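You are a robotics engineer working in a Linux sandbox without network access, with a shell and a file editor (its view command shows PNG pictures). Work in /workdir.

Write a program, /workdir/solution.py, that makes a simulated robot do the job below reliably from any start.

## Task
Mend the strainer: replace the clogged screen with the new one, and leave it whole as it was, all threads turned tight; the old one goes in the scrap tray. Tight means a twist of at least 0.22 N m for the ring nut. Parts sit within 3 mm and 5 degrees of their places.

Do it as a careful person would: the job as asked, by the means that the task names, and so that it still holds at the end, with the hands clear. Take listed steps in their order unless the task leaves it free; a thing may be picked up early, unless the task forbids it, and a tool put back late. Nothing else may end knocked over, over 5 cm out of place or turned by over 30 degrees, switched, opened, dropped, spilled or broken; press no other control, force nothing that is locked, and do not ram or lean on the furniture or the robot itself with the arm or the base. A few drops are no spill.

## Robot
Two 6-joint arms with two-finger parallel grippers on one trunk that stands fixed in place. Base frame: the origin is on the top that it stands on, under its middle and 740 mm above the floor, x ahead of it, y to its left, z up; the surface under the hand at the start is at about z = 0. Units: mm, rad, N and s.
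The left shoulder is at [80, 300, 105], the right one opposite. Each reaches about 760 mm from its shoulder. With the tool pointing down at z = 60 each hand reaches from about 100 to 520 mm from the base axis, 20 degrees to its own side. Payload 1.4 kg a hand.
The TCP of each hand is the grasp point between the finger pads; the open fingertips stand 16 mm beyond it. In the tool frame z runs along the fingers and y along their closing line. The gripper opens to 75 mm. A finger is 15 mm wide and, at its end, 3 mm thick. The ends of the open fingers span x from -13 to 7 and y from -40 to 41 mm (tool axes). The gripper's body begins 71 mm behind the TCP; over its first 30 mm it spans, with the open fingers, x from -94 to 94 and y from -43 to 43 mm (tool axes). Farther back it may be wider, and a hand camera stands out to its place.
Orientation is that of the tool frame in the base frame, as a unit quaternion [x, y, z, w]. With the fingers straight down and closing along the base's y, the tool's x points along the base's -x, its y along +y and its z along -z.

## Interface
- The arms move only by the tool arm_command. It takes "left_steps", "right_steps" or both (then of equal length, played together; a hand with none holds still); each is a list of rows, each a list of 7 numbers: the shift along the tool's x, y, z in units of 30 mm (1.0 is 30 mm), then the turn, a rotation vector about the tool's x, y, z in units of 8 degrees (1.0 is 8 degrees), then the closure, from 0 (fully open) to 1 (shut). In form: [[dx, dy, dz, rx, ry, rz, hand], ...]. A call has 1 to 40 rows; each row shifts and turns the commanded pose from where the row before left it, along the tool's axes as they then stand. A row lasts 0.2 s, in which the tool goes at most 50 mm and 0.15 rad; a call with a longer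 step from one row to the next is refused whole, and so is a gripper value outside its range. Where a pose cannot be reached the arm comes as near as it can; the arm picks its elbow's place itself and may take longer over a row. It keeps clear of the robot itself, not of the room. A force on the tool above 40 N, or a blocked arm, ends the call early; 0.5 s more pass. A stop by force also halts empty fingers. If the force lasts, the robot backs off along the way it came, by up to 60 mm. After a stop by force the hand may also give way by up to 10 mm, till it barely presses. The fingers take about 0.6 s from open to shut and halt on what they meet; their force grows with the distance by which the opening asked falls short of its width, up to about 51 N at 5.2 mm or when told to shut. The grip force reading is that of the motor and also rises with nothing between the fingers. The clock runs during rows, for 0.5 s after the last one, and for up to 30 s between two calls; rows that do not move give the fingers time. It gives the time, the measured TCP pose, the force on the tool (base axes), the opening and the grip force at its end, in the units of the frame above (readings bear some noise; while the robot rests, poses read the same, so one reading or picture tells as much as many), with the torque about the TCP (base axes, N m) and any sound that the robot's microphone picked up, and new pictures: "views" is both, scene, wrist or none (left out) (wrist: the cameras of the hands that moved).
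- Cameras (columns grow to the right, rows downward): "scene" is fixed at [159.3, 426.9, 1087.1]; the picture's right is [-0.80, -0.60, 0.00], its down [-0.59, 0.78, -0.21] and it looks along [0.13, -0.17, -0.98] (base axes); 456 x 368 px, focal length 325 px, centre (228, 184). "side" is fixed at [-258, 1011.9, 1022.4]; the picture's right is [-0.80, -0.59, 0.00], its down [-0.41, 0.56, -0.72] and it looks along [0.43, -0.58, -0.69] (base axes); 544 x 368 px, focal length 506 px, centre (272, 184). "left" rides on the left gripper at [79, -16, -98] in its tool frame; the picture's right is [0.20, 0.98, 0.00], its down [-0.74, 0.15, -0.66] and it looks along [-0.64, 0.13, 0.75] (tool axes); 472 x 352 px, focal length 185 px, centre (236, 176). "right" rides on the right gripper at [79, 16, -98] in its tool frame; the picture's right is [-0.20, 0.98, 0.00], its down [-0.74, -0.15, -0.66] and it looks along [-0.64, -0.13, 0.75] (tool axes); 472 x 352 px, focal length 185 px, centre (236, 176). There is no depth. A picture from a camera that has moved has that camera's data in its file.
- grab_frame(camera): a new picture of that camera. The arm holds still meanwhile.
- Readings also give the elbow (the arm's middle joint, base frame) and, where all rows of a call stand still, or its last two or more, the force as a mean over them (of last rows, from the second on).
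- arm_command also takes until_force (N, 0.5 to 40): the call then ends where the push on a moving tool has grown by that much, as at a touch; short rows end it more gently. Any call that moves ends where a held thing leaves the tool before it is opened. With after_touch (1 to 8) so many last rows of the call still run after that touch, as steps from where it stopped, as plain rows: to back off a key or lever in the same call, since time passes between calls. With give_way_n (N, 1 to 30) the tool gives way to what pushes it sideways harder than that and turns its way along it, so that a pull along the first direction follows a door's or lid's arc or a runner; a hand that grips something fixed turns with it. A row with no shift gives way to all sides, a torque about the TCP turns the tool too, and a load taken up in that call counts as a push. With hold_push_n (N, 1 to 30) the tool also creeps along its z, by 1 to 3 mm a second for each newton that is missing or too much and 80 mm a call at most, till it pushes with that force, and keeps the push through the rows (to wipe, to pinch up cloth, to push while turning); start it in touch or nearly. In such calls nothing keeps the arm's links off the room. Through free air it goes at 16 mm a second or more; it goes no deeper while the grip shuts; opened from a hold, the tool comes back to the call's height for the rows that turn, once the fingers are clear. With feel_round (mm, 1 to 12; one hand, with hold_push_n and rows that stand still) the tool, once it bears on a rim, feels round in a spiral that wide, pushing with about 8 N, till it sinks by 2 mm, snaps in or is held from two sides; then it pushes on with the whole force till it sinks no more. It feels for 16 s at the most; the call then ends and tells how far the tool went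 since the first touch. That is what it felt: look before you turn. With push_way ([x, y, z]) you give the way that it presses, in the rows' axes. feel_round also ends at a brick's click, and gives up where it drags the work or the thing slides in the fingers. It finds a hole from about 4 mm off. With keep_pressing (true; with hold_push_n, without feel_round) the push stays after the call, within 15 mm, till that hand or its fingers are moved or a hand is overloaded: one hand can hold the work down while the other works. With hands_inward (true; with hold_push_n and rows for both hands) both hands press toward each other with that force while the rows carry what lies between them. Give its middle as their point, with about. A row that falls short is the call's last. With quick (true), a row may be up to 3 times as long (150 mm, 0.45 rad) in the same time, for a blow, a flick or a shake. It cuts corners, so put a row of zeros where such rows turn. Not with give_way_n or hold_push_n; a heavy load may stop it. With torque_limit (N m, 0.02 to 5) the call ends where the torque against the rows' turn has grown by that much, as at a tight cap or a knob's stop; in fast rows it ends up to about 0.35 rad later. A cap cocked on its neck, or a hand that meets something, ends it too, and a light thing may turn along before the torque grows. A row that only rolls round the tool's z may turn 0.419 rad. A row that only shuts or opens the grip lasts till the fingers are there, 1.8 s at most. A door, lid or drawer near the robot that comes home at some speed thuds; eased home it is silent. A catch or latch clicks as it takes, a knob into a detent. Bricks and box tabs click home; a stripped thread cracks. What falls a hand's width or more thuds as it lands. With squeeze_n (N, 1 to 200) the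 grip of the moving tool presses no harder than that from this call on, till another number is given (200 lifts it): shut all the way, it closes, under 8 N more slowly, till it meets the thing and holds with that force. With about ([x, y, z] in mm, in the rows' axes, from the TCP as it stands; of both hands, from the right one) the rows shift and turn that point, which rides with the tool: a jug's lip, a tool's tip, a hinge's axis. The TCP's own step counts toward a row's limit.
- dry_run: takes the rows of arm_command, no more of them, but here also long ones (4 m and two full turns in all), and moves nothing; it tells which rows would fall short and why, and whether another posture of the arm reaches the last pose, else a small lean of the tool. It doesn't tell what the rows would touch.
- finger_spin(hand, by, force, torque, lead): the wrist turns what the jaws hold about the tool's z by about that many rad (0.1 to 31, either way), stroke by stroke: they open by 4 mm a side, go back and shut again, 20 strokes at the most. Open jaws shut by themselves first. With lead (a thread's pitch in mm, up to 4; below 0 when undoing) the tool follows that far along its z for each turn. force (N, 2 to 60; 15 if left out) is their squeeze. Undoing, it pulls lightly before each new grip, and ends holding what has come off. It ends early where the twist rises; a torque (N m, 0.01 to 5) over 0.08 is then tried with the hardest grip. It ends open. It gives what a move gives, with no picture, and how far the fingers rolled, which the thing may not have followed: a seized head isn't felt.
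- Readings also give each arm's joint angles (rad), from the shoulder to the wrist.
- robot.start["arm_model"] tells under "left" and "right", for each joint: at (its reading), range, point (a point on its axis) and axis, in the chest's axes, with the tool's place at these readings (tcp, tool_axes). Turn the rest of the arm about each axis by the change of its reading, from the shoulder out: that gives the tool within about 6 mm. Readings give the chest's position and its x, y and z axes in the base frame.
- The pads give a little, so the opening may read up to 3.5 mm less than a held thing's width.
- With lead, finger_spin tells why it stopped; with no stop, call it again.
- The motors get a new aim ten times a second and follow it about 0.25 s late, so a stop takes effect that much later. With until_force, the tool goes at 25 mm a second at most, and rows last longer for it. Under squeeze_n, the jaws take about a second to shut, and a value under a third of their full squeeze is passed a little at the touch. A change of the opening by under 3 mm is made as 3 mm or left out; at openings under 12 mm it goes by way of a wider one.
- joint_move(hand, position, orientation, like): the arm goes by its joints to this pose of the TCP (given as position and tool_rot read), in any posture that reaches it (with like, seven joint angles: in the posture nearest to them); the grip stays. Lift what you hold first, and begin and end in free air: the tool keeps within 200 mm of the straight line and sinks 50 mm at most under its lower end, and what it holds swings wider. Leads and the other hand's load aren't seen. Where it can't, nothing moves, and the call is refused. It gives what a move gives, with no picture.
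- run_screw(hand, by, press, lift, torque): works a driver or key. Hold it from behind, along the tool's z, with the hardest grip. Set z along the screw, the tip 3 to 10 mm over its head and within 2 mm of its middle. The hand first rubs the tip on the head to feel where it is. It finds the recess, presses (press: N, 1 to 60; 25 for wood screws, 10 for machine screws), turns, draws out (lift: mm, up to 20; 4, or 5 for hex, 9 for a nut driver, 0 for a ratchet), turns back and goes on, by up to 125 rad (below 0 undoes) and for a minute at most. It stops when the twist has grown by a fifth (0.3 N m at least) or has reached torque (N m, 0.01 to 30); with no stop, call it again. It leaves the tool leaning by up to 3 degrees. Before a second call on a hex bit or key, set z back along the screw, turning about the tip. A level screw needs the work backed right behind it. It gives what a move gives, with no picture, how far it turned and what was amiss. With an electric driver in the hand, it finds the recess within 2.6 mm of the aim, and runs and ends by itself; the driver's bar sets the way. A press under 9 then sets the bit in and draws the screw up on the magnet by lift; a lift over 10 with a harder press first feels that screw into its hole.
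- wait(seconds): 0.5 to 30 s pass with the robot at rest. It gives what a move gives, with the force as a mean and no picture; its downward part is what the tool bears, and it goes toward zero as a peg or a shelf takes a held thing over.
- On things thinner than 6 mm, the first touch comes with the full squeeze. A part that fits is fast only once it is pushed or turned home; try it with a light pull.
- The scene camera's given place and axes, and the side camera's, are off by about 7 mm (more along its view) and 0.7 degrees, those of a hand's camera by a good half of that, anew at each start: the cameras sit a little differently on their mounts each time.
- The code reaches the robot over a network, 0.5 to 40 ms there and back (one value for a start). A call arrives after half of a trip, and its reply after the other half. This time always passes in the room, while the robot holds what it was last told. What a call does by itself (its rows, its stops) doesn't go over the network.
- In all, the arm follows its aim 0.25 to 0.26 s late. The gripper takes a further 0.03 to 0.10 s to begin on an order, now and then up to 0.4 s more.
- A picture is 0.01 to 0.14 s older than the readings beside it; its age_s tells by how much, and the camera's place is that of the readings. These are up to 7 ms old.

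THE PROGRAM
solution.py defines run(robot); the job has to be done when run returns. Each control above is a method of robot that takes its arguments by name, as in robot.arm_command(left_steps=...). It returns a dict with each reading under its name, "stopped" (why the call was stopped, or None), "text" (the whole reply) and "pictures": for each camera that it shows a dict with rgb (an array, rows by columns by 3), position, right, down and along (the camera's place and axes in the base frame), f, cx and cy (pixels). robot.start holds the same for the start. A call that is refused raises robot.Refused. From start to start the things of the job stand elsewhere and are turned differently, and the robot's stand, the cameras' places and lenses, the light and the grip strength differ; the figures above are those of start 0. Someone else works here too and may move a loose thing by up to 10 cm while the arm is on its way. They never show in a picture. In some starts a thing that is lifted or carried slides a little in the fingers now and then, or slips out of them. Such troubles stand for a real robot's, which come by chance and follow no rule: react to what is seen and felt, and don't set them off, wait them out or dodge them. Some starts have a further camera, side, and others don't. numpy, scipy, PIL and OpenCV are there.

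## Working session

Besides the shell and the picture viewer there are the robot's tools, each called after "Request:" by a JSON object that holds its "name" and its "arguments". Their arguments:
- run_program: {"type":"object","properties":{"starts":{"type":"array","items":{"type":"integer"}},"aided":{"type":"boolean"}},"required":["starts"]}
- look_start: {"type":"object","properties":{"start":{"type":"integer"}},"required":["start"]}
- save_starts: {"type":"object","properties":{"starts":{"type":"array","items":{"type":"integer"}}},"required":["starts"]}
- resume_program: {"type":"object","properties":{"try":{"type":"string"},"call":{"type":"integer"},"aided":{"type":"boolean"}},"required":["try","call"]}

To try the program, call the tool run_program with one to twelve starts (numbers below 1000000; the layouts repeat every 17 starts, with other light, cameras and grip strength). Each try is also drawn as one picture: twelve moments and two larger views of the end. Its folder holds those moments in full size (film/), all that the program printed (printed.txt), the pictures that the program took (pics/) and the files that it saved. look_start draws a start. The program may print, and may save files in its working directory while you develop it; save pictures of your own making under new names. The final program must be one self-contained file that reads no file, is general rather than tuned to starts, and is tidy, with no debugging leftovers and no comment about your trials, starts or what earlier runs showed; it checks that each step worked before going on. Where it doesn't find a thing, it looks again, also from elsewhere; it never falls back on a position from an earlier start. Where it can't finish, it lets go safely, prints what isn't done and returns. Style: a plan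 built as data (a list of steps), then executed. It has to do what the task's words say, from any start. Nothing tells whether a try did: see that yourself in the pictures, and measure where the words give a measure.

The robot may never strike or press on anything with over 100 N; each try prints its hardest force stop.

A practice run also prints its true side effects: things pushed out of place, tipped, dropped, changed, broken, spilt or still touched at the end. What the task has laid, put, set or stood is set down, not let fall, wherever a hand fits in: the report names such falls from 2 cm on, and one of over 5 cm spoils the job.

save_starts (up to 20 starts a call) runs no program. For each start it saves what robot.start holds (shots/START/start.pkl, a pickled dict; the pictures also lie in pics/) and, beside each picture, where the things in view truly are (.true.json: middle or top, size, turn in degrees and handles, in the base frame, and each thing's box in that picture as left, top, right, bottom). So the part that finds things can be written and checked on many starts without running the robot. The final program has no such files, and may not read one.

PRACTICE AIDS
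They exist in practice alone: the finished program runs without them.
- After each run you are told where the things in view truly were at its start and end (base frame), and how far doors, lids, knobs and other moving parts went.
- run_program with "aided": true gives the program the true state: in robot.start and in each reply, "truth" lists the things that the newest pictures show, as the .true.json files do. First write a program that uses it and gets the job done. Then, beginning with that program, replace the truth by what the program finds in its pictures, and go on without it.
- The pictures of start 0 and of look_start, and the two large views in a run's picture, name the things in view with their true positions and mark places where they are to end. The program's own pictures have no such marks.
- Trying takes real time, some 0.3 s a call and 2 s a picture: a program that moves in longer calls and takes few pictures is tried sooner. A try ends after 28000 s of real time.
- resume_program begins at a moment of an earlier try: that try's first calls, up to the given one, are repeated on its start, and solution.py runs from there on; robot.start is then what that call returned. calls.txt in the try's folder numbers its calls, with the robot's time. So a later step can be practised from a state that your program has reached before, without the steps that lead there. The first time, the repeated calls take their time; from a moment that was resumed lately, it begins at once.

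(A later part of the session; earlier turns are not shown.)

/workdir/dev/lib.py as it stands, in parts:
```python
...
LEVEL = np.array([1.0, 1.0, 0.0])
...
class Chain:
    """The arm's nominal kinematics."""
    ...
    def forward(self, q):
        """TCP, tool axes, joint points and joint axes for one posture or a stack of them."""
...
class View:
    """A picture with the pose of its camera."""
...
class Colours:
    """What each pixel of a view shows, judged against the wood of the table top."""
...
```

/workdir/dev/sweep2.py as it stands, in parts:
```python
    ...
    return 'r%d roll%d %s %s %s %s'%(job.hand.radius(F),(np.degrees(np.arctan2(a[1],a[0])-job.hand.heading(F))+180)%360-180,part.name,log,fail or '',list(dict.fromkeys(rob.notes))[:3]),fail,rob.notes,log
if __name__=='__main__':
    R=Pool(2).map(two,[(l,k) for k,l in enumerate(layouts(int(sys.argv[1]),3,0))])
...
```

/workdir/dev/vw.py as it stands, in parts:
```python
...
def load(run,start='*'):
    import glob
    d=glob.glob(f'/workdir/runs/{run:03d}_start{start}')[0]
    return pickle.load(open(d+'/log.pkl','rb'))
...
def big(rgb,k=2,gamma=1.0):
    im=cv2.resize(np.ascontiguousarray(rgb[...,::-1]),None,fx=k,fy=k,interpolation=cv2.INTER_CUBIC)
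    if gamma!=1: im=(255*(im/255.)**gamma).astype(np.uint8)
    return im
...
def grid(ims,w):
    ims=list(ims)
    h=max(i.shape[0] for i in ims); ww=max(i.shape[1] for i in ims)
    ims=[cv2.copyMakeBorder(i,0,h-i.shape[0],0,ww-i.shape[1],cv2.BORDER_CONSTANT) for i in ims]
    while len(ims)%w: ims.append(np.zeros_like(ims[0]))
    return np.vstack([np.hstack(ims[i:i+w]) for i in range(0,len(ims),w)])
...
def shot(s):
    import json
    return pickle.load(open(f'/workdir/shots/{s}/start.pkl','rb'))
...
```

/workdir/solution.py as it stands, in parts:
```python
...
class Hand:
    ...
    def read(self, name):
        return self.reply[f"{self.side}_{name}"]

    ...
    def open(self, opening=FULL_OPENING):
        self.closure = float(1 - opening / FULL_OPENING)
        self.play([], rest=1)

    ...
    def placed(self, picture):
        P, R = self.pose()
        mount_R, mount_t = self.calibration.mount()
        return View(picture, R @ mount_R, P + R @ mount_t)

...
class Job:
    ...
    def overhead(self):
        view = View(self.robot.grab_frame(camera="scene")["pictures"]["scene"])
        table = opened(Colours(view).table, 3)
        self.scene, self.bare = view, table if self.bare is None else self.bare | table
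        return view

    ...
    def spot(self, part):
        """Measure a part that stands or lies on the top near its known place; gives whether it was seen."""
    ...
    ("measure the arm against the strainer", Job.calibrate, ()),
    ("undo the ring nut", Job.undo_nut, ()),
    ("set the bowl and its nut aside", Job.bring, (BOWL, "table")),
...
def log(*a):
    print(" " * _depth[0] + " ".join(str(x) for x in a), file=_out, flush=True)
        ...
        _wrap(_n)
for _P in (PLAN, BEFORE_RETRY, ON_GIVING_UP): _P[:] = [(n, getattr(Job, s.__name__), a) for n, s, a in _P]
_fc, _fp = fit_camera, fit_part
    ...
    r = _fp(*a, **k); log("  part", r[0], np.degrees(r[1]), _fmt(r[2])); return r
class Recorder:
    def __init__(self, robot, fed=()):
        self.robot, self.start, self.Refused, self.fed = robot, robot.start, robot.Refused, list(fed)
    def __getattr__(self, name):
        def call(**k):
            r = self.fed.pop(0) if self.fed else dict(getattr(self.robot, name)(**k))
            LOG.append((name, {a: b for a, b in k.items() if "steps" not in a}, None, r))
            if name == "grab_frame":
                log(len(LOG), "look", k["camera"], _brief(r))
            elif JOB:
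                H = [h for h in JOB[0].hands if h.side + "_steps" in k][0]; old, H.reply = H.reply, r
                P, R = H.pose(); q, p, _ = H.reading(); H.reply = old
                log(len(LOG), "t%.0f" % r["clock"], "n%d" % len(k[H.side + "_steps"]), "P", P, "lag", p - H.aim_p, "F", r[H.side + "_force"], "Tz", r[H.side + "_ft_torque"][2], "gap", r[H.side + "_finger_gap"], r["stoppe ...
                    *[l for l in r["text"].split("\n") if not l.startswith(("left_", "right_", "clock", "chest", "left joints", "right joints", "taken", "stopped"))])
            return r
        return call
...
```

```bash
cd /workdir; f() { awk '/FAULT/{f=1} f' runs/021_start$1/log.txt | cut -c1-200; }; for s in 2 4; do echo == $s; f $s | awk '/> spot/{f=1} f' | head -12 | grep part; done; ls runs/021_start2/pics | head -80 | tr '\n' ' '; sed -n 1,42p dev/vw.py
```

```text
== 2
     part [180.3 -87.4   0.3] [-0.1 -0.1 57.3] (9,0.09)
     part [180.8 -77.2   0.1] [-0.   0.  57.3] (15,0.14)
     part [180.9 -52.9  -0. ] [-0.  -0.  57.3] (15,0.18)
     part [ 189.3 -123.7   17.1] [ 8.1 56.  -8.9] (24,0.23)
     part [201.3 -47.2   5.7] [ -9.  -55.9   8.7] (25,0.24)
     part [ 189.3 -117.6   15.5] [28.2 49.8 -2.4] (9,0.09)
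     part [227.7 -49.9  12.3] [-28.5 -49.7   2.6] (8,0.08)
== 4
     part [ 175.1 -110.8    0. ] [-0.2 -0.1 57.3] (11,0.11)
     part [169.5 -80.8  -0.1] [-0.2  0.1 57.3] (22,0.22)
     part [ 208.3 -134.2    2.8] [-41.7  36.1  15.5] (43,0.41)
     part [151.5 -85.   24. ] [ 41.5 -36.4 -15.2] (37,0.35)
000_left.json 000_left.png 000_right.json 000_right.png 000_scene.json 000_scene.png 000_side.json 000_side.png 001_scene.json 001_scene.png 009_scene.json 009_scene.png 012_left.json 012_left.png 014_left.json 014_left.png 017_left.json 017_left.png 019_left.json 019_left.png 020_scene.json 020_scene.png 022_left.json 022_left.png 024_left.json 024_left.png 084_scene.json 084_scene.png 086_left.json 086_left.png 093_left.json 093_left.png 105_left.json 105_left.png 106_scene.json 106_scene.png 108_left.json 108_left.png 120_left.json 120_left.png 122_scene.json 122_scene.png 124_scene.json 124_scene.png 126_scene.json 126_scene.png 128_scene.json 128_scene.png 130_left.json 130_left.png 134_left.json 134_left.png 136_scene.json 136_scene.png 138_scene.json 138_scene.png 140_scene.json 140_scene.png 142_scene.json 142_scene.png 147_left.json 147_left.png 149_scene.json 149_scene.png 151_scene.json 151_scene.png 153_scene.json 153_scene.png 155_scene.json 155_scene.png 159_left.json 159_left.png 162_scene.json 162_scene.png 164_scene.json 164_scene.png 166_scene.json 166_scene.png 168_scene.json 168_scene.png import pickle,cv2,numpy as np
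def load(run,start='*'):
    import glob
    d=glob.glob(f'/workdir/runs/{run:03d}_start{start}')[0]
    return pickle.load(open(d+'/log.pkl','rb'))
def proj(p,X):
    X=np.atleast_2d(X)-p['position']
    z=X@p['along']
    return np.c_[p['cx']+p['f']*(X@p['right'])/z, p['cy']+p['f']*(X@p['down'])/z]
def circ(c,r,z,n=48):
    a=np.linspace(0,2*np.pi,n)
    return np.c_[c[0]+r*np.cos(a),c[1]+r*np.sin(a),np.full(n,z)]
def big(rgb,k=2,gamma=1.0):
    im=cv2.resize(np.ascontiguousarray(rgb[...,::-1]),None,fx=k,fy=k,interpolation=cv2.INTER_CUBIC)
    if gamma!=1: im=(255*(im/255.)**gamma).astype(np.uint8)
    return im
def poly(im,uv,k,col,closed=False):
    cv2.polylines(im,[np.round((uv*k-0.5)*16).astype(np.int32)],closed,col,1,cv2.LINE_AA,4)
def grid(ims,w):
    ims=list(ims)
    h=max(i.shape[0] for i in ims); ww=max(i.shape[1] for i in ims)
    ims=[cv2.copyMakeBorder(i,0,h-i.shape[0],0,ww-i.shape[1],cv2.BORDER_CONSTANT) for i in ims]
    while len(ims)%w: ims.append(np.zeros_like(ims[0]))
    return np.vstack([np.hstack(ims[i:i+w]) for i in range(0,len(ims),w)])
def back(p,uv,z):
    uv=np.atleast_2d(uv).astype(float)
    d=p['along']+np.outer((uv[:,0]-p['cx'])/p['f'],p['right'])+np.outer((uv[:,1]-p['cy'])/p['f'],p['down'])
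    t=(z-p['position'][2])/d[:,2]
    return p['position']+d*t[:,None]
def shot(s):
    import json
    return pickle.load(open(f'/workdir/shots/{s}/start.pkl','rb'))
def true(s):
    import json
    return {o['name']:o for o in json.load(open(f'/workdir/shots/{s}/pics/000_scene.true.json'))['things'] if 'centre' in o}
def ortho(p,c,z,half=120,res=0.5,yaw=0):
    g=np.arange(-half,half,res)+res/2
    U,V=np.meshgrid(g,g)
    ca,sa=np.cos(yaw),np.sin(yaw)
    X=np.c_[(c[0]+ca*U+sa*V).ravel(),(c[1]+sa*U-ca*V).ravel(),np.full(U.size,z)]
    uv=proj(p,X).astype(np.float32)-0.5
    return cv2.remap(np.ascontiguousarray(p['rgb'][...,::-1]),uv[:,0].reshape(U.shape),uv[:,1].reshape(U.shape),cv2.INTER_CUBIC)
```

```bash
cd /workdir/dev; cat > t_sp.py <<'EOF'
import vw,cv2,sys,numpy as np,lib
from lib import *
ims=[]
for s,n in eval(sys.argv[2]):
    start,L=vw.load(int(sys.argv[1]),s); r=L[n-1][3]; cam=L[n-1][1]['camera']; pic=r['pictures'][cam]
    ims.append(vw.big(pic['rgb'],1.4)); c=Colours(View(pic))
    m=np.zeros_like(pic['rgb']); m[c.olive]=(160,160,0); m[c.red]=(255,0,0); m[c.blue]=(0,0,255); ims.append(vw.big(m,1.4))
cv2.imwrite('/workdir/view/a.png',vw.grid(ims,2))
EOF
python t_sp.py 21 "[(2,105),(4,111)]"
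```

```text
(no output)
```

View /workdir/view/a.png

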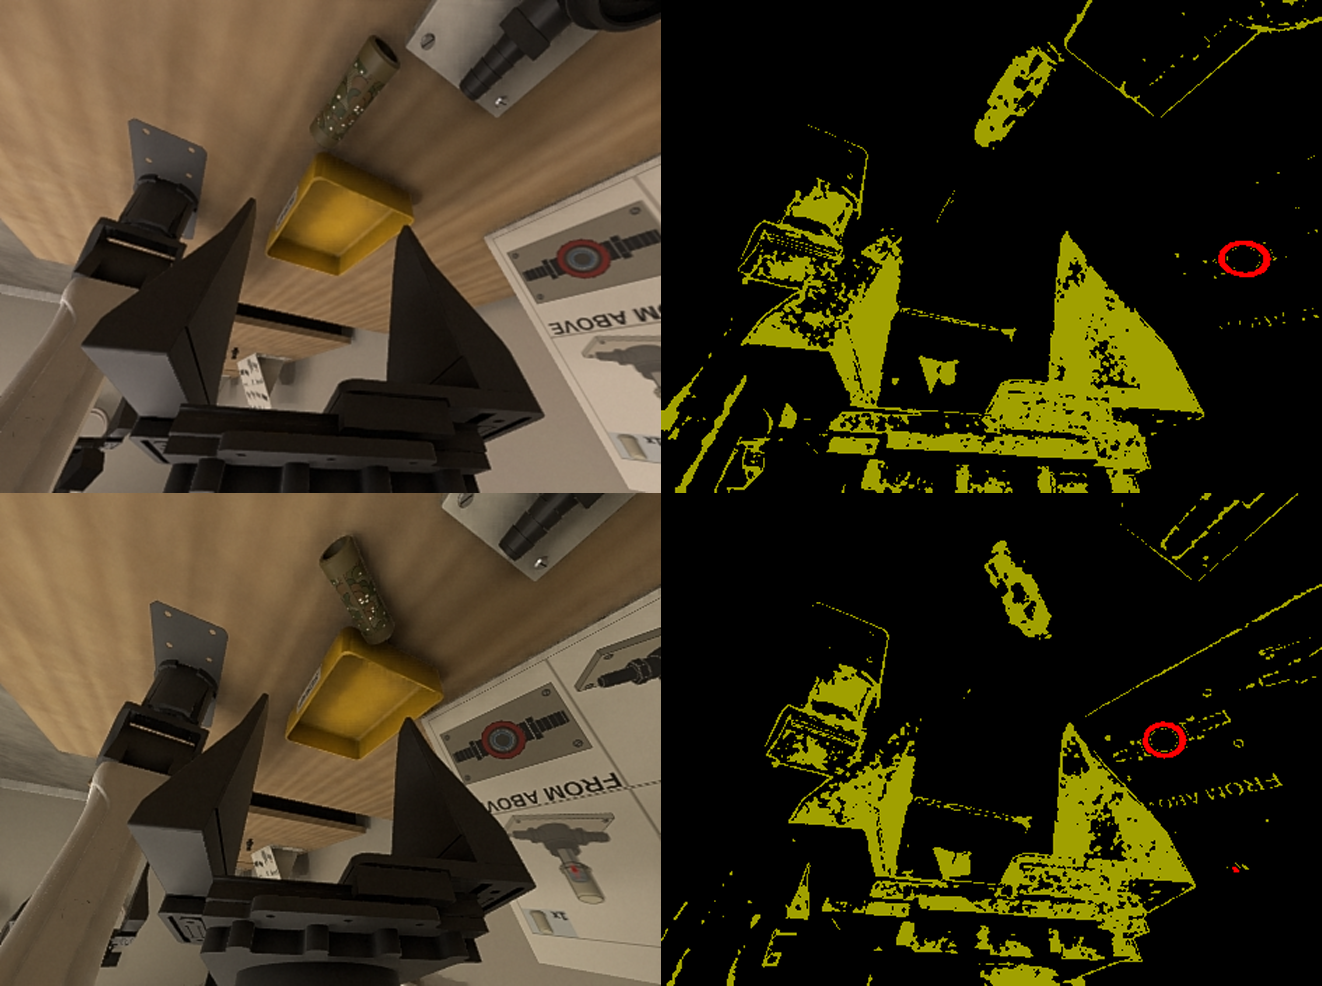

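```bash
cd /workdir; f() { awk '/FAULT/{f=1} f' runs/021_start$1/log.txt | grep -v "^ *part \|^ *cam \|has_room" | sed -E 's/look (left|scene) (scre[^s]*) stra.*/look \1 \2/; s/the commanded pose is now the measured one//; s/lag \[[^]]*\]//' | cut -c1-250; }; for s in 6; do echo == $s; f $s | awk '/> spot/{f=1} f' | head -75; done
```

```text
== 6
  > spot new screen
   133 look left scre[278, 400, 21] y140 t79
  < spot True {new screen:table[270.8 370.9  25.8][ 2.8 56.4 -9.6]}
 < search table[270.8 370.9  25.8][ 2.8 56.4 -9.6] {new screen:table[270.8 370.9  25.8][ 2.8 56.4 -9.6]}
 > keep_track
  134 look scene scre[278, 400, 21] y140 t79
 > pick_up new screen [247.2 305.9  44. ]
  > withdraw
  > approach new screen [247.2 305.9  44. ]
   > choose_grip new screen [270.8 370.9   0. ] [247.2 305.9  44. ]
   < choose_grip (0.05,0) 
   > travel [270.8 370.9 134. ] R
    135 t233 n7 P [272.7 368.  135. ]  F [0.0, -0.4, 0.6] Tz 0.02 gap 74.5 
   > spot new screen
    136 look left scre[278, 400, 21] y140 t79
   < spot True {new screen:table[269.2 370.8  26.8][  3.1  56.3 -10. ]}
   > stand_up new screen
    > lying_grip new screen
    < lying_grip ([272.3 428.8  19. ],R,False) {new screen:table[269.2 370.8  26.8][  3.1  56.3 -10. ]}
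    > travel [272.3 428.8  69. ] R
     137 t237 n19 P [274.8 426.6  71. ]  F [0.3, -0.2, 1.2] Tz -0.05 gap 74.5 
    > spot new screen
     138 look left scre[278, 400, 21] y140 t79
    < spot True {new screen:table[268.  369.9  28.9][  3.6  56.2 -10.5]}
    > lying_grip new screen
    < lying_grip ([271.7 427.8  19. ],R,False) {new screen:table[268.  369.9  28.9][  3.6  56.2 -10.5]}
    > travel [271.7 427.8  69. ] R
     139 t239 n5 P [275.6 426.5  70.5]  F [0.3, -0.4, 0.8] Tz 0.03 gap 74.5 
    140 t240 n1 P [274.1 425.9  69.3]  F [0.6, 0.0, 0.8] Tz 0.01 gap 57.5 
    141 t242 n5 P [275.5 426.4  28.9]  F [0.3, -0.7, 0.9] Tz 0.0 gap 57.5 
    142 t243 n1 P [273.  427.1  22.4]  F [0.3, -0.2, 0.8] Tz 0.0 gap 57.5 
    143 t243 n1 P [271.8 427.7  19.1]  F [0.6, -0.9, 0.2] Tz -0.02 gap 57.5 
    > close_on new screen
     144 t246 n1 P [271.  427.5  18.7]  F [0.5, 0.7, 0.7] Tz 0.02 gap 26.7 
    < close_on None {new screen:hand[ 57.7  -0.  -10. ][-56.4  -0.   10.3]}
    145 t247 n6 P [269.7 426.4  60.5]  F [0.1, -0.2, -1.8] Tz -0.02 gap 26.7 
    > lay_crosswise new screen 19.00
     > free_places new screen
     < free_places R 
     > travel [307.2 545.9  33. ] R
      146 t250 n11 P [307.2 541.7  32.8]  F [-0.7, -1.8, -0.6] Tz -0.01 gap 26.7 
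     147 t251 n1 P [310.4 546.2  28.2]  F [3.0, 3.5, 2.1] Tz -0.04 gap 26.7 
     148 t252 n1 P [308.6 546.2  22.8]  F [2.3, 2.7, 0.8] Tz -0.05 gap 26.7 
     149 t252 n1 P [307.5 546.   20.5]  F [0.8, 0.1, 1.3] Tz 0.0 gap 26.7 
     > release table
      150 t253 n1 P [307.4 545.8  20.6]  F [1.3, 0.9, 0.2] Tz 0.02 gap 26.7 
      151 t254 n1 P [307.  546.1  20.5]  F [-0.3, -1.6, 0.1] Tz 0.02 gap 75.0 
      152 t256 n6 P [306.2 545.5  69.3]  F [0.2, 0.7, -0.4] Tz 0.0 gap 75.0 
     < release None {new screen:table[348.4 505.5   0. ][ 0.   0.  57.3]}
    < lay_crosswise None {new screen:table[348.4 505.5   0. ][ 0.   0.  57.3]}
   < stand_up None {new screen:table[348.4 505.5   0. ][ 0.   0.  57.3]}
  < approach False {new screen:table[348.4 505.5   0. ][ 0.   0.  57.3]}
  > withdraw
   153 t258 n5 P [305.3 545.4 114.7]  F [-1.2, -1.0, -1.9] Tz 0.0 gap 75.0 
  > approach new screen [247.2 305.9  44. ]
   > choose_grip new screen [348.4 505.5   0. ] [247.2 305.9  44. ]
   < choose_grip (0.35,0) 
   > travel [348.4 505.5 134. ] R
    154 t262 n17 P [349.3 504.3 133.4]  F [-1.8, -0.4, -0.1] Tz -0.05 gap 75.0 
   > spot new screen
    155 look left scre[331, 524, 14] y-137 t90
   < spot True {new screen:table[346.4 506.8  15.3][-40.7  40.3   1.2]}
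   > stand_up new screen
    > lying_grip new screen
    < lying_grip ([332.9 520.2  19. ],R,True) {new screen:table[291.  561.7  16.9][ 40.7 -40.3  -1.2]}
    > travel [332.9 520.2  69. ] R
     156 t266 n19 P [341.4 519.4  96.5]  F [-0.2, -0.7, -0.8] Tz -0.02 gap 75.0 stopped in row 15 (left hand): the arm was blocked (forearm on something outside);  the left forearm leant on something, up to 11 N stops so far: 1
     ! Trouble the arm stopped in row 15 (left hand): the arm was blocked (forearm on something outside); 
    ! Trouble the arm stopped in row 15 (left hand): the arm was blocked (forearm on something outside); 
   ! Trouble the arm stopped in row 15 (left hand): the arm was blocked (forearm on something outside); 
  ! Trouble the arm stopped in row 15 (left hand): the arm was blocked (forearm on something outside); 
 ! Trouble the arm stopped in row 15 (left hand): the arm was blocked (forearm on something outside); 
> empty_hand
> withdraw
 157 t267 n3 P [341.2 519.4 117.5]  F [1.0, 0.2, -0.2] Tz 0.01 gap 75.0  stops so far: 1
```

View /workdir/runs/021_start6/film.png

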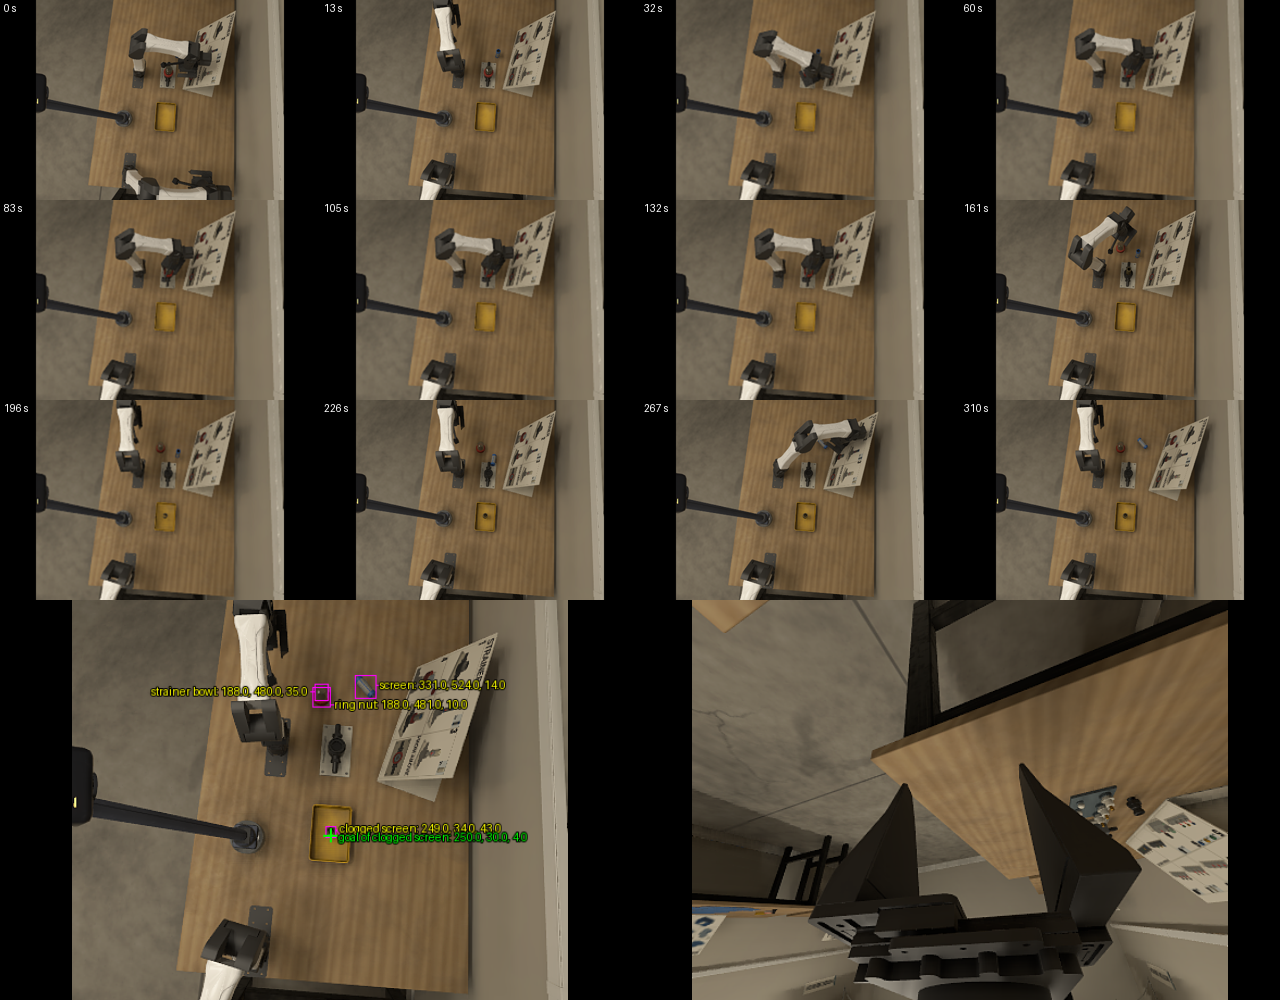

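```bash
cd /workdir; f() { awk '/FAULT/{f=1} f' runs/021_start$1/log.txt | grep -v "^ *cam \|has_room" | sed -E 's/look (left|scene) scre[^s]* (stra.*) clog.*/look \1 \2/; s/the commanded pose is now the measured one//; s/lag \[[^]]*\]//' | cut -c1-200; }; for s in 3 5; do echo == $s; f $s | awk '/> spot/{f=1} f' | grep -A7 "> spot" | grep -v "^--" | head -28; done; f 0 | grep -B3 "blocked\|passed its" | grep -v Trouble | head -20; f 10 | grep "Trouble\|< spot\|< lying"; cd dev; python -c "
import vw,lib,numpy as np
s=vw.shot(0);c=lib.Chain(s,'left');t,R,P,A=c.forward(c.at);print(((P-t)@R).round())"
```

```text
== 3
  > spot bowl
   84 look left stra[154, 67, 26] y-99 t84 ring[148, 68, 28] y-95 t90
     part [149.2  69.9  -0. ] [ 0.  -0.  57.3] (8,0.13)
     part [149.9  65.   -0.1] [ 0.   0.  57.3] (9,0.15)
     part [149.1  70.   28.4] [56.4  1.5 10.1] (27,0.50)
     part [164.3  69.2  28.9] [-57.    5.9  -0. ] (59,0.94)
  < spot True {bowl:table[158.3  69.8  28.9][-57.    5.9  -0. ]}
 < search table[158.3  69.8  28.9][-57.    5.9  -0. ] {bowl:table[158.3  69.8  28.9][-57.    5.9  -0. ]}
   > spot bowl
    87 look left stra[154, 67, 26] y-99 t84 ring[148, 68, 28] y-95 t90
      part [154.5  61.8  -0.1] [ 0.   0.  57.3] (8,0.13)
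      part [158.   64.1   0.1] [-0.  -0.  57.3] (6,0.10)
      part [150.4  69.5  27.8] [56.2  6.9  9. ] (16,0.30)
      part [164.   69.6  29.5] [-57.    5.3  -0.2] (62,1.00)
   < spot True {bowl:table[158.   70.2  29.4][-57.    5.3  -0.2]}
   > stand_up bowl
    > spot bowl
     89 look left stra[154, 67, 26] y-99 t84 ring[148, 68, 28] y-95 t90
       part [152.9  73.7   0. ] [-0.   0.  57.3] (5,0.08)
       part [172.5  66.5   0. ] [ 0.   0.1 57.3] (15,0.24)
       part [163.6  69.6  29.3] [-57.    5.7   1.7] (61,0.98)
       part [143.8  71.6  30.1] [57.  -5.7  0.3] (38,0.70)
    < spot True {bowl:table[157.6  70.2  29.5][-57.    5.7   1.7]}
    > lying_grip bowl
   > spot bowl
    105 look left stra[349, 233, 26] y177 t85 ring[349, 247, 28] y180 t90
      part [363.5 241.6  -0. ] [ 0.  -0.1 57.3] (10,0.17)
      part [366.1 254.9  -0. ] [-0.   0.  57.3] (6,0.10)
== 5
  > spot bowl
   83 look left stra[208, 38, 27] y-102 t103 ring[214, 35, 30] y-114 t115
     part [206.7  46.7   0. ] [ 0.   0.  57.3] (8,0.13)
     part [206.8  46.7  -0. ] [ 0.   0.  57.3] (7,0.11)
     part [219.5  37.   28.1] [-48.9  29.9  -0.8] (12,0.19)
     part [204.3  47.6  28.7] [ 48.6 -28.   11.6] (18,0.33)
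  < spot False 
  > step_aside left -1.00
  > spot bowl
   87 look left stra[208, 38, 27] y-102 t103 ring[214, 35, 30] y-114 t115
     part [199.6  30.1  -0. ] [ 0.   0.  57.3] (0,0.00)
     part [214.2  44.   -0. ] [ 0.   0.  57.3] (7,0.12)
     part [218.8  39.9  32.4] [-49.   29.4  -3.9] (10,0.16)
     part [200.8  50.9  26.7] [ 46.9 -26.7  19.3] (33,0.61)
  < spot False 
  > step_aside left 0.50
  > spot bowl
   91 look left stra[208, 38, 27] y-102 t103 ring[214, 35, 30] y-114 t115
     part [207.1  46.5  -0. ] [ 0.   0.  57.3] (5,0.08)
     part [206.4  47.2  -0. ] [ 0.   0.  57.3] (6,0.10)
     part [218.8  40.1  31.2] [-49.5  28.8  -1.8] (14,0.22)
     part [204.3  48.4  30. ] [ 48.9 -28.2  10. ] (14,0.26)
  < spot False 
  ! Trouble the bowl isn't found within reach
  > spot bowl
   98 look left stra[208, 38, 27] y-102 t103 ring[214, 35, 30] y-114 t115
     part [206.7  48.6  -0. ] [ 0.   0.  57.3] (6,0.10)
     part [207.2  48.3  -0. ] [ 0.   0.  57.3] (6,0.10)
    > lying_grip new screen
    < lying_grip ([364.6 480.8  19. ],R,True) {new screen:table[328.4 527.3  16.7][ 35.2 -45.2  -0.6]}
    > travel [364.6 480.8  69. ] R
     156 t261 n17 P [366.8 483.8  87.8]  F [0.2, 0.4, -0.2] Tz 0.0 gap 74.9 stopped in row 17 (left hand): the arm was blocked;  the left forearm leant on something, up to 12 N stops so far: 1
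--
    > lying_grip new screen
    < lying_grip ([339.3 512.2  19. ],R,True) {new screen:table[375.7 465.8  17.4][-35.3  45.1  -0.3]}
    > travel [339.3 512.2  69. ] R
     164 t274 n5 P [339.3 512.   75.2]  F [0.6, -0.5, -0.2] Tz -0.01 gap 74.9 stopped in row 5 (left hand): the force on the tool passed its limit at 40 N (the readings are from after the stop);  stop
--
    > travel [361.8 481.1  69. ] R
     172 t286 n5 P [363.5 482.   75.1]  F [-0.1, 0.6, 1.7] Tz -0.01 gap 74.9  the left forearm leant on something, up to 9 N stops so far: 2, the hardest at 40 N
    173 t288 n1 P [362.4 481.8  73.9]  F [-0.3, 0.4, 0.9] Tz 0.0 gap 57.0  stops so far: 2, the hardest at 40 N
    174 t290 n5 P [366.9 482.8  51.2]  F [-0.4, 0.6, -0.1] Tz 0.01 gap 57.0 stopped in row 5 (left hand): the arm was blocked;  the left forearm leant on something, up to 18 N stops so far: 3, the har
    ! Trouble the bowl slipped out of the fingers
   ! Trouble the bowl slipped out of the fingers
  ! Trouble the bowl slipped out of the fingers
 ! Trouble the bowl slipped out of the fingers
  < spot True {bowl:table[344.9 262.2  30. ][ 48.7 -30.2  -1. ]}
   < spot True {bowl:table[352.  257.5  27.4][-48.2  30.9   1.2]}
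    < lying_grip ([309.1 285.1  24. ],R,False) {bowl:table[352.  257.5  27.4][-48.2  30.9   1.2]}
    < spot True {bowl:table[343.8 261.6  30. ][ 48.2 -30.9  -0.1]}
    < lying_grip ([386.8 234.   24. ],R,False) {bowl:table[343.8 261.6  30. ][ 48.2 -30.9  -0.1]}
   < spot False 
   ! Trouble the bowl isn't where it was seen
  ! Trouble the bowl isn't where it was seen
 ! Trouble the bowl isn't where it was seen
  < spot True {bowl:table[313.3 305.8  27.6][  4.6 -56.9   4.3]}
   < spot True {bowl:table[311.6 296.7  31.1][-4.3 56.9 -5.5]}
    < lying_grip ([307.8 347.3  24. ],R,True) {bowl:table[311.6 296.7  31.1][-4.3 56.9 -5.5]}
    < spot True {bowl:table[312.3 293.4  28.1][-4.7 56.6 -7.7]}
    < lying_grip ([308.1 343.8  21.3],R,True) {bowl:table[312.3 293.4  28.1][-4.7 56.6 -7.7]}
   < spot True {bowl:table[329.6 339.8   0.3][ 0.   0.  57.3]}
   < spot True {bowl:table[329.6 339.1   0.5][ 0.   0.  57.3]}
   < spot True {bowl:table[329.8 338.7   0.1][ 0.   0.  57.3]}
  < spot True {bowl:table[330.5 340.9   0.3][ 0.   0.  57.3]}
   < spot True {new screen:table[205.4  88.8   0.9][ 0.   0.  57.3]}
   < spot True {new screen:table[204.9  89.    1.5][ 0.   0.  57.3]}
   < spot True {new screen:table[204.9  89.3   2. ][ 0.   0.  57.3]}
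   < spot True {bowl:table[330.5 344.4   0.2][ 0.   0.  57.3]}
   < spot True {bowl:table[330.6 343.1  -0.1][ 0.   0.  57.3]}
   < spot True {bowl:table[330.4 342.2  -0.3][ 0.   0.  57.3]}
[[ 336.    4.   57.]
 [ 317.    3.   16.]
 [ 208.    2. -224.]
 [ -44.   -0. -240.]
 [ -83.   -0. -166.]
 [ -44.    0. -131.]]
```

```bash
cd /workdir/dev; cat > t_sp2.py <<'EOF'
import vw,cv2,sys,numpy as np
ims=[]
for s,n in eval(sys.argv[2]):
    start,L=vw.load(int(sys.argv[1]),s); r=L[n-1][3]; cam=L[n-1][1]['camera']; pic=r['pictures'][cam]
    ims.append(vw.big(pic['rgb'][:230,90:400],2))
cv2.imwrite('/workdir/view/a.png',vw.grid(ims,2))
EOF
grep -A1 "> spot bowl" ../runs/021_start10/log.txt | grep look | cut -c1-12 | tr '\n' ' '; python t_sp2.py 21 "[(3,84),(3,105),(5,87),(3,89)]"
```

```text
   82 look l     85 look       87 look     106 look    112 look      115 look      117 loo     141 look     143 look     146 look    163 look      228 look     230 look     233 look 
```

View /workdir/view/a.png

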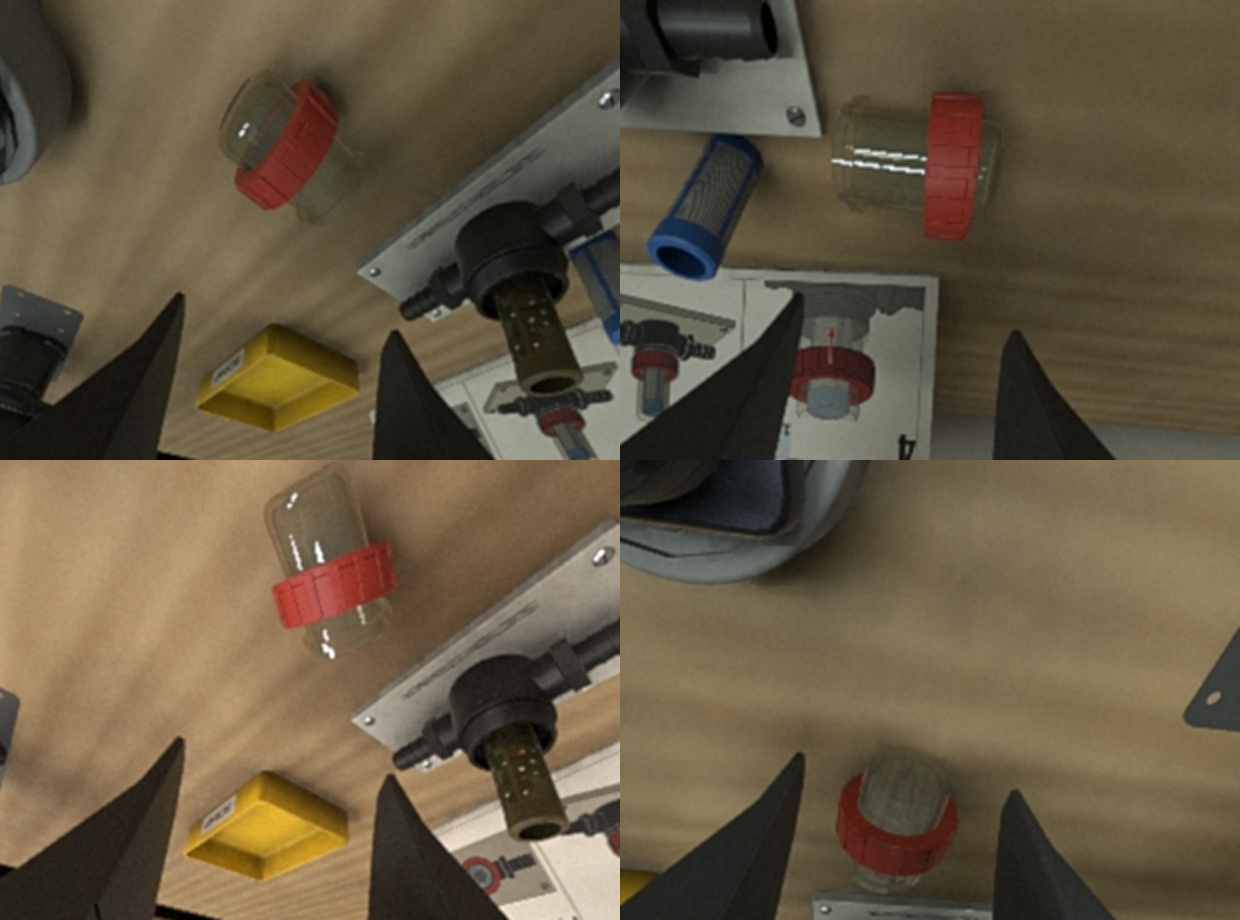

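```bash
cd /workdir; grep -B12 -A8 "left the tool" runs/020_start8/log.txt | grep -v "^ *part\|^ *cam" | cut -c1-260 | head -30; grep -l "left the tool" runs/*/log.txt
```

```text
   66 t143 n5 P [346.8  76.  156.9] lag [ 2.1  1.  -3.1] F [1.1, -2.3, 1.4] Tz -0.04 gap 75.1 
  > sight
   67 look left scre[375, 291, 39] y-64 t0 stra[354, 71, 93] y-135 t0 ring[354, 71, 70] y-87 t0 clog[354, 71, 83] y-135 t0 scra[163, -120, 20] y-135 t0
  < sight view 
  68 t145 n3 P [347.6  76.  105.8] lag [ 2.9  0.9 -3.2] F [3.1, -2.0, 1.7] Tz 0.02 gap 75.1 
  69 t145 n1 P [347.1  75.6 107.3] lag [ 3.8  0.3 -4.2] F [0.8, -1.0, 1.0] Tz 0.0 gap 75.1 
  70 t146 n1 P [345.3  76.7 109.4] lag [ 3.1  0.9 -3.4] F [4.7, -3.6, 2.6] Tz 0.03 gap 75.1 
  > close_on bowl
   71 t149 n1 P [345.   76.8 109.5] lag [ 2.8  1.  -3.3] F [-2.7, 1.4, -0.4] Tz 0.03 gap 40.0 
  < close_on None {bowl:hand[16.9  0.  48.7][-19.8  -0.  -53.8]}
  72 t151 n7 P [344.9  76.3 123. ] lag [ 2.6  0.5 -9.9] F [0.7, 0.1, -0.8] Tz -0.03 gap 40.0 
  73 t153 n9 P [343.1  77.3 194.8] lag [ 0.9  1.5 -4.2] F [1.8, -0.5, 0.7] Tz -0.02 gap 31.1 stopped in row 9 (left hand): the held thing left the tool; the commanded pose is now the measured one
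  ! Trouble the bowl slipped out of the fingers
 ! Trouble the bowl slipped out of the fingers
> empty_hand
> withdraw
 74 t155 n1 P [343.2  77.4 194.5] lag [ 0.1  0.1 -0.3] F [0.7, 0.3, -0.5] Tz -0.01 gap 74.8 
> bring bowl table
 > search bowl
  > come_over_strainer
runs/020_start8/log.txt
runs/021_start3/log.txt
```

```bash
cd /workdir; grep -B10 -A4 "left the tool" runs/021_start3/log.txt | grep -v "^ *part\|^ *cam" | cut -c1-260 | head -60; sed -n '/FAULT slide/,+3p' runs/020_start8/log.txt | cut -c1-200 | head; grep -n "FAULT\|left the tool" runs/020_start8/log.txt | cut -c1-80
```

```text
     > has_room [106.9  75.3  24. ] R bowl
     < has_room True 
    < lying_grip ([106.9  75.3  24. ],R,False) {bowl:table[157.6  70.2  29.5][-57.    5.7   1.7]}
    > travel [106.9  75.3  74. ] R
     90 t186 n5 P [108.3  72.1  75.4] lag [ 1.4 -3.2  1.5] F [0.3, -0.6, 1.2] Tz 0.03 gap 74.6 
    91 t186 n1 P [107.9  72.   74.6] lag [ 1.  -3.3  0.7] F [0.6, 0.6, 0.3] Tz -0.06 gap 70.7 
    92 t188 n5 P [108.3  71.9  33.5] lag [ 1.4 -3.4  1.6] F [-0.4, -0.5, 1.0] Tz 0.02 gap 70.7 
    93 t189 n1 P [107.5  75.   27.8] lag [ 1.5 -2.4  1.7] F [-0.1, -3.7, 1.1] Tz 0.06 gap 70.7 
    94 t189 n1 P [106.9  75.3  24.5] lag [ 1.4 -2.3  1.5] F [0.0, 0.1, 1.0] Tz 0.01 gap 70.7 
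    > close_on bowl
     95 t192 n1 P [106.4  75.6  23.7] lag [ 0.9 -2.   0.8] F [-0.2, -0.7, 0.1] Tz 0.01 gap 37.4 stopped in row 1 (left hand): the held thing left the tool; the commanded pose is now the measured one
    < close_on None {bowl:hand[-51.5  -0.   -6. ][57.3  0.  -1.4]}
    96 t193 n6 P [105.4  79.6  65.8] lag [-0.1  2.1 -3.4] F [-1.1, -1.8, -1.0] Tz 0.05 gap 37.4 
    > lay_crosswise bowl 24.00
     > free_places bowl
  ** FAULT slide
  105 t188 n3 P [345.2  76.7 113.3] lag [-0.1  1.1  0.4] F [-3.3, 1.7, -1.7] Tz -0.05 gap 75.1 
  106 t192 n1 P [345.1  76.2 113. ] lag [-0.2  0.6  0.1] F [0.5, 0.4, 0.2] Tz -0.01 gap 27.0 
  107 t193 n5 P [343.6  76.9 124.6] lag [-1.5  1.3 -2.3] F [1.2, -0.9, 0.4] Tz -0.02 gap 27.0 
  ** FAULT slide
  134 t228 n3 P [360.  296.5  69. ] lag [-0.5  0.8 -0.2] F [-1.6, 0.3, -0.8] Tz 0.04 gap 75.1 
  135 t231 n1 P [361.2 296.8  69.2] lag [ 0.7  1.  -0. ] F [-3.0, -0.1, 0.1] Tz 0.03 gap 27.0 
  136 t233 n4 P [359.9 296.4  95.8] lag [-0.2  0.2 -3.4] F [-0.6, 1.4, -1.1] Tz -0.02 gap 27.0 
  ** FAULT slide
  169 t263 n3 P [274.3 196.   59.5] lag [ 1.1  0.8 -0.4] F [1.6, -0.4, 0.6] Tz 0.0 gap 74.8 
135:  73 t153 n9 P [343.1  77.3 194.8] lag [ 0.9  1.5 -4.2] F [1.8, -0.5, 0.7] T
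227:  ** FAULT slide
299:  ** FAULT slide
398:  ** FAULT slide
```

```bash
cd /workdir/dev; cp ../solution.py ../keep/s021.py; ls ../runs/021_start2; ls ../runs/*/drops.pkl; cat > t_collect.py <<'EOF'
"""Replay a run offline, collecting the views of spot() and of overhead()."""
import sys,pickle,os,io,contextlib,numpy as np
from multiprocessing import Pool
def one(s):
    os.makedirs('/tmp/rp%d'%s,exist_ok=True); os.chdir('/tmp/rp%d'%s)
    g={'__name__':'sol'}; exec(open(sys.argv[2]).read(),g)
    start,L=pickle.load(open('/workdir/runs/%03d_start%d/log.pkl'%(int(sys.argv[1]),s),'rb'))
    class Rb:
        class Refused(Exception): pass
    Rb.start=start; rec=g['Recorder'](Rb,[l[3] for l in L]); out=[]; J=g['Job']; spot=J.spot; tops=[]
    def sp(self,part):
        n=len(g['LOG']); known=self.places[part].foot; r=spot(self,part); rep=g['LOG'][n][3]; v=self.hand.placed(rep['pictures'][self.hand.side])
        c0=[o for o in start['truth'] if o['name']=='ring nut'][0]['centre']
        out.append((s,n+1,part.name,v.picture,v.R,v.t,known,rep['truth'],(self.centre-c0)*[1,1,0])); tops[:]=[(self.scene.picture,self.bare,self.centre,self.tray)]; return r
    J.spot=sp
    try:
        with contextlib.redirect_stdout(io.StringIO()): g['_run'](rec)
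    except Exception as e: print(s,repr(e))
    return out,tops
if __name__=='__main__':
    R=Pool(2).map(one,eval(sys.argv[3])); pickle.dump(R,open('/workdir/dev/spots%s.pkl'%sys.argv[1],'wb')); print([len(r[0]) for r in R])
EOF
time python t_collect.py 21 /workdir/keep/s021.py "range(12)"
```

```text
calls.txt
film
film.png
log.pkl
log.txt
pics
printed.txt
solution.py
../runs/018_start0/drops.pkl
../runs/018_start10/drops.pkl
../runs/018_start13/drops.pkl
../runs/018_start2/drops.pkl
../runs/018_start3/drops.pkl
../runs/018_start7/drops.pkl
../runs/018_start8/drops.pkl
../runs/018_start9/drops.pkl
[20, 15, 3, 14, 2, 12, 12, 11, 13, 11, 17, 11]
real	0m56.549s
user	1m45.127s
sys	0m0.920s
```

```bash
cd /workdir/dev; cat > t_lie.py <<'EOF'
import pickle,glob,numpy as np,cv2,vw
from lib import *
def cases():
    out=[]
    for spots,_ in pickle.load(open('spots21.pkl','rb')):
        for s,n,name,pic,R,t,known,truth,off in spots:
            o=[o for o in truth if o['name']=={'new screen':'screen','bowl':'strainer bowl'}.get(name,name)]
            out.append(('%d/%d'%(s,n),name,View(pic,R,t),known,o[0] if o else None,off))
    for f in sorted(glob.glob('../runs/018_*/drops.pkl')):
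        for k,(name,pic,R,t,truth,off) in enumerate(pickle.load(open(f,'rb'))[0][1:]):
            o=[o for o in truth if o['name']==name]
            if o: out.append(('18_%s/%d'%(f.split('start')[1].split('/')[0],k),{'screen':'new screen','strainer bowl':'bowl'}.get(name,name),View(pic,R,t),(np.array(o[0]['centre'])+off)*LEVEL,o[0],off))
    return out
if __name__=='__main__':
    ims=[]
    for tag,name,v,known,o,off in cases():
        if name=='clogged screen':
            print(tag,o and (np.round(o['centre']),o['tilt']))
            if o and o['centre'][2]<45 and len(ims)<24:
                c=cv2.GaussianBlur(v.rgb,(0,0),1.5); m=Colours(v).olive
                im=v.picture['rgb'].copy(); ims.append(vw.big(im[:260],.8)); im2=im.copy(); im2[m]=(0,255,0); ims.append(vw.big(im2[:260],.8))
    cv2.imwrite('/workdir/view/a.png',vw.grid(ims,4))
EOF
python t_lie.py
```

```text
2/105 (array([188., -80.,  14.]), 90)
2/143 (array([188., -80.,  14.]), 90)
4/111 (array([ 187., -104.,   14.]), 90)
8/108 (array([-1., 84., 14.]), 90)
8/112 (array([-1., 84., 14.]), 90)
8/114 (array([-1., 84., 14.]), 90)
8/116 (array([-1., 84., 14.]), 90)
8/120 (array([-1., 84., 14.]), 90)
8/122 (array([-1., 84., 14.]), 90)
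8/134 (array([-1., 84., 14.]), 90)
8/136 (array([-1., 84., 14.]), 90)
8/140 (array([-1., 84., 14.]), 90)
8/142 (array([-1., 84., 14.]), 90)
8/144 (array([-1., 84., 14.]), 90)
8/148 (array([-1., 84., 14.]), 90)
18_0/4 (array([120., 119.,  14.]), 90)
18_0/5 (array([120., 119.,  14.]), 90)
18_2/4 (array([185.,  35.,  39.]), 180)
18_2/5 (array([185.,  35.,  39.]), 180)
18_3/4 (array([203.,  12.,  14.]), 90)
18_3/5 (array([203.,  12.,  14.]), 90)
18_7/4 (array([194.,  91.,  14.]), 90)
18_7/5 (array([194.,  91.,  14.]), 90)
18_8/4 (array([ 167., -116.,   18.]), 90)
18_8/5 (array([ 167., -116.,   18.]), 90)
18_9/4 (array([289.,  -9.,  32.]), 57)
18_9/5 (array([289.,  -9.,  32.]), 57)
```

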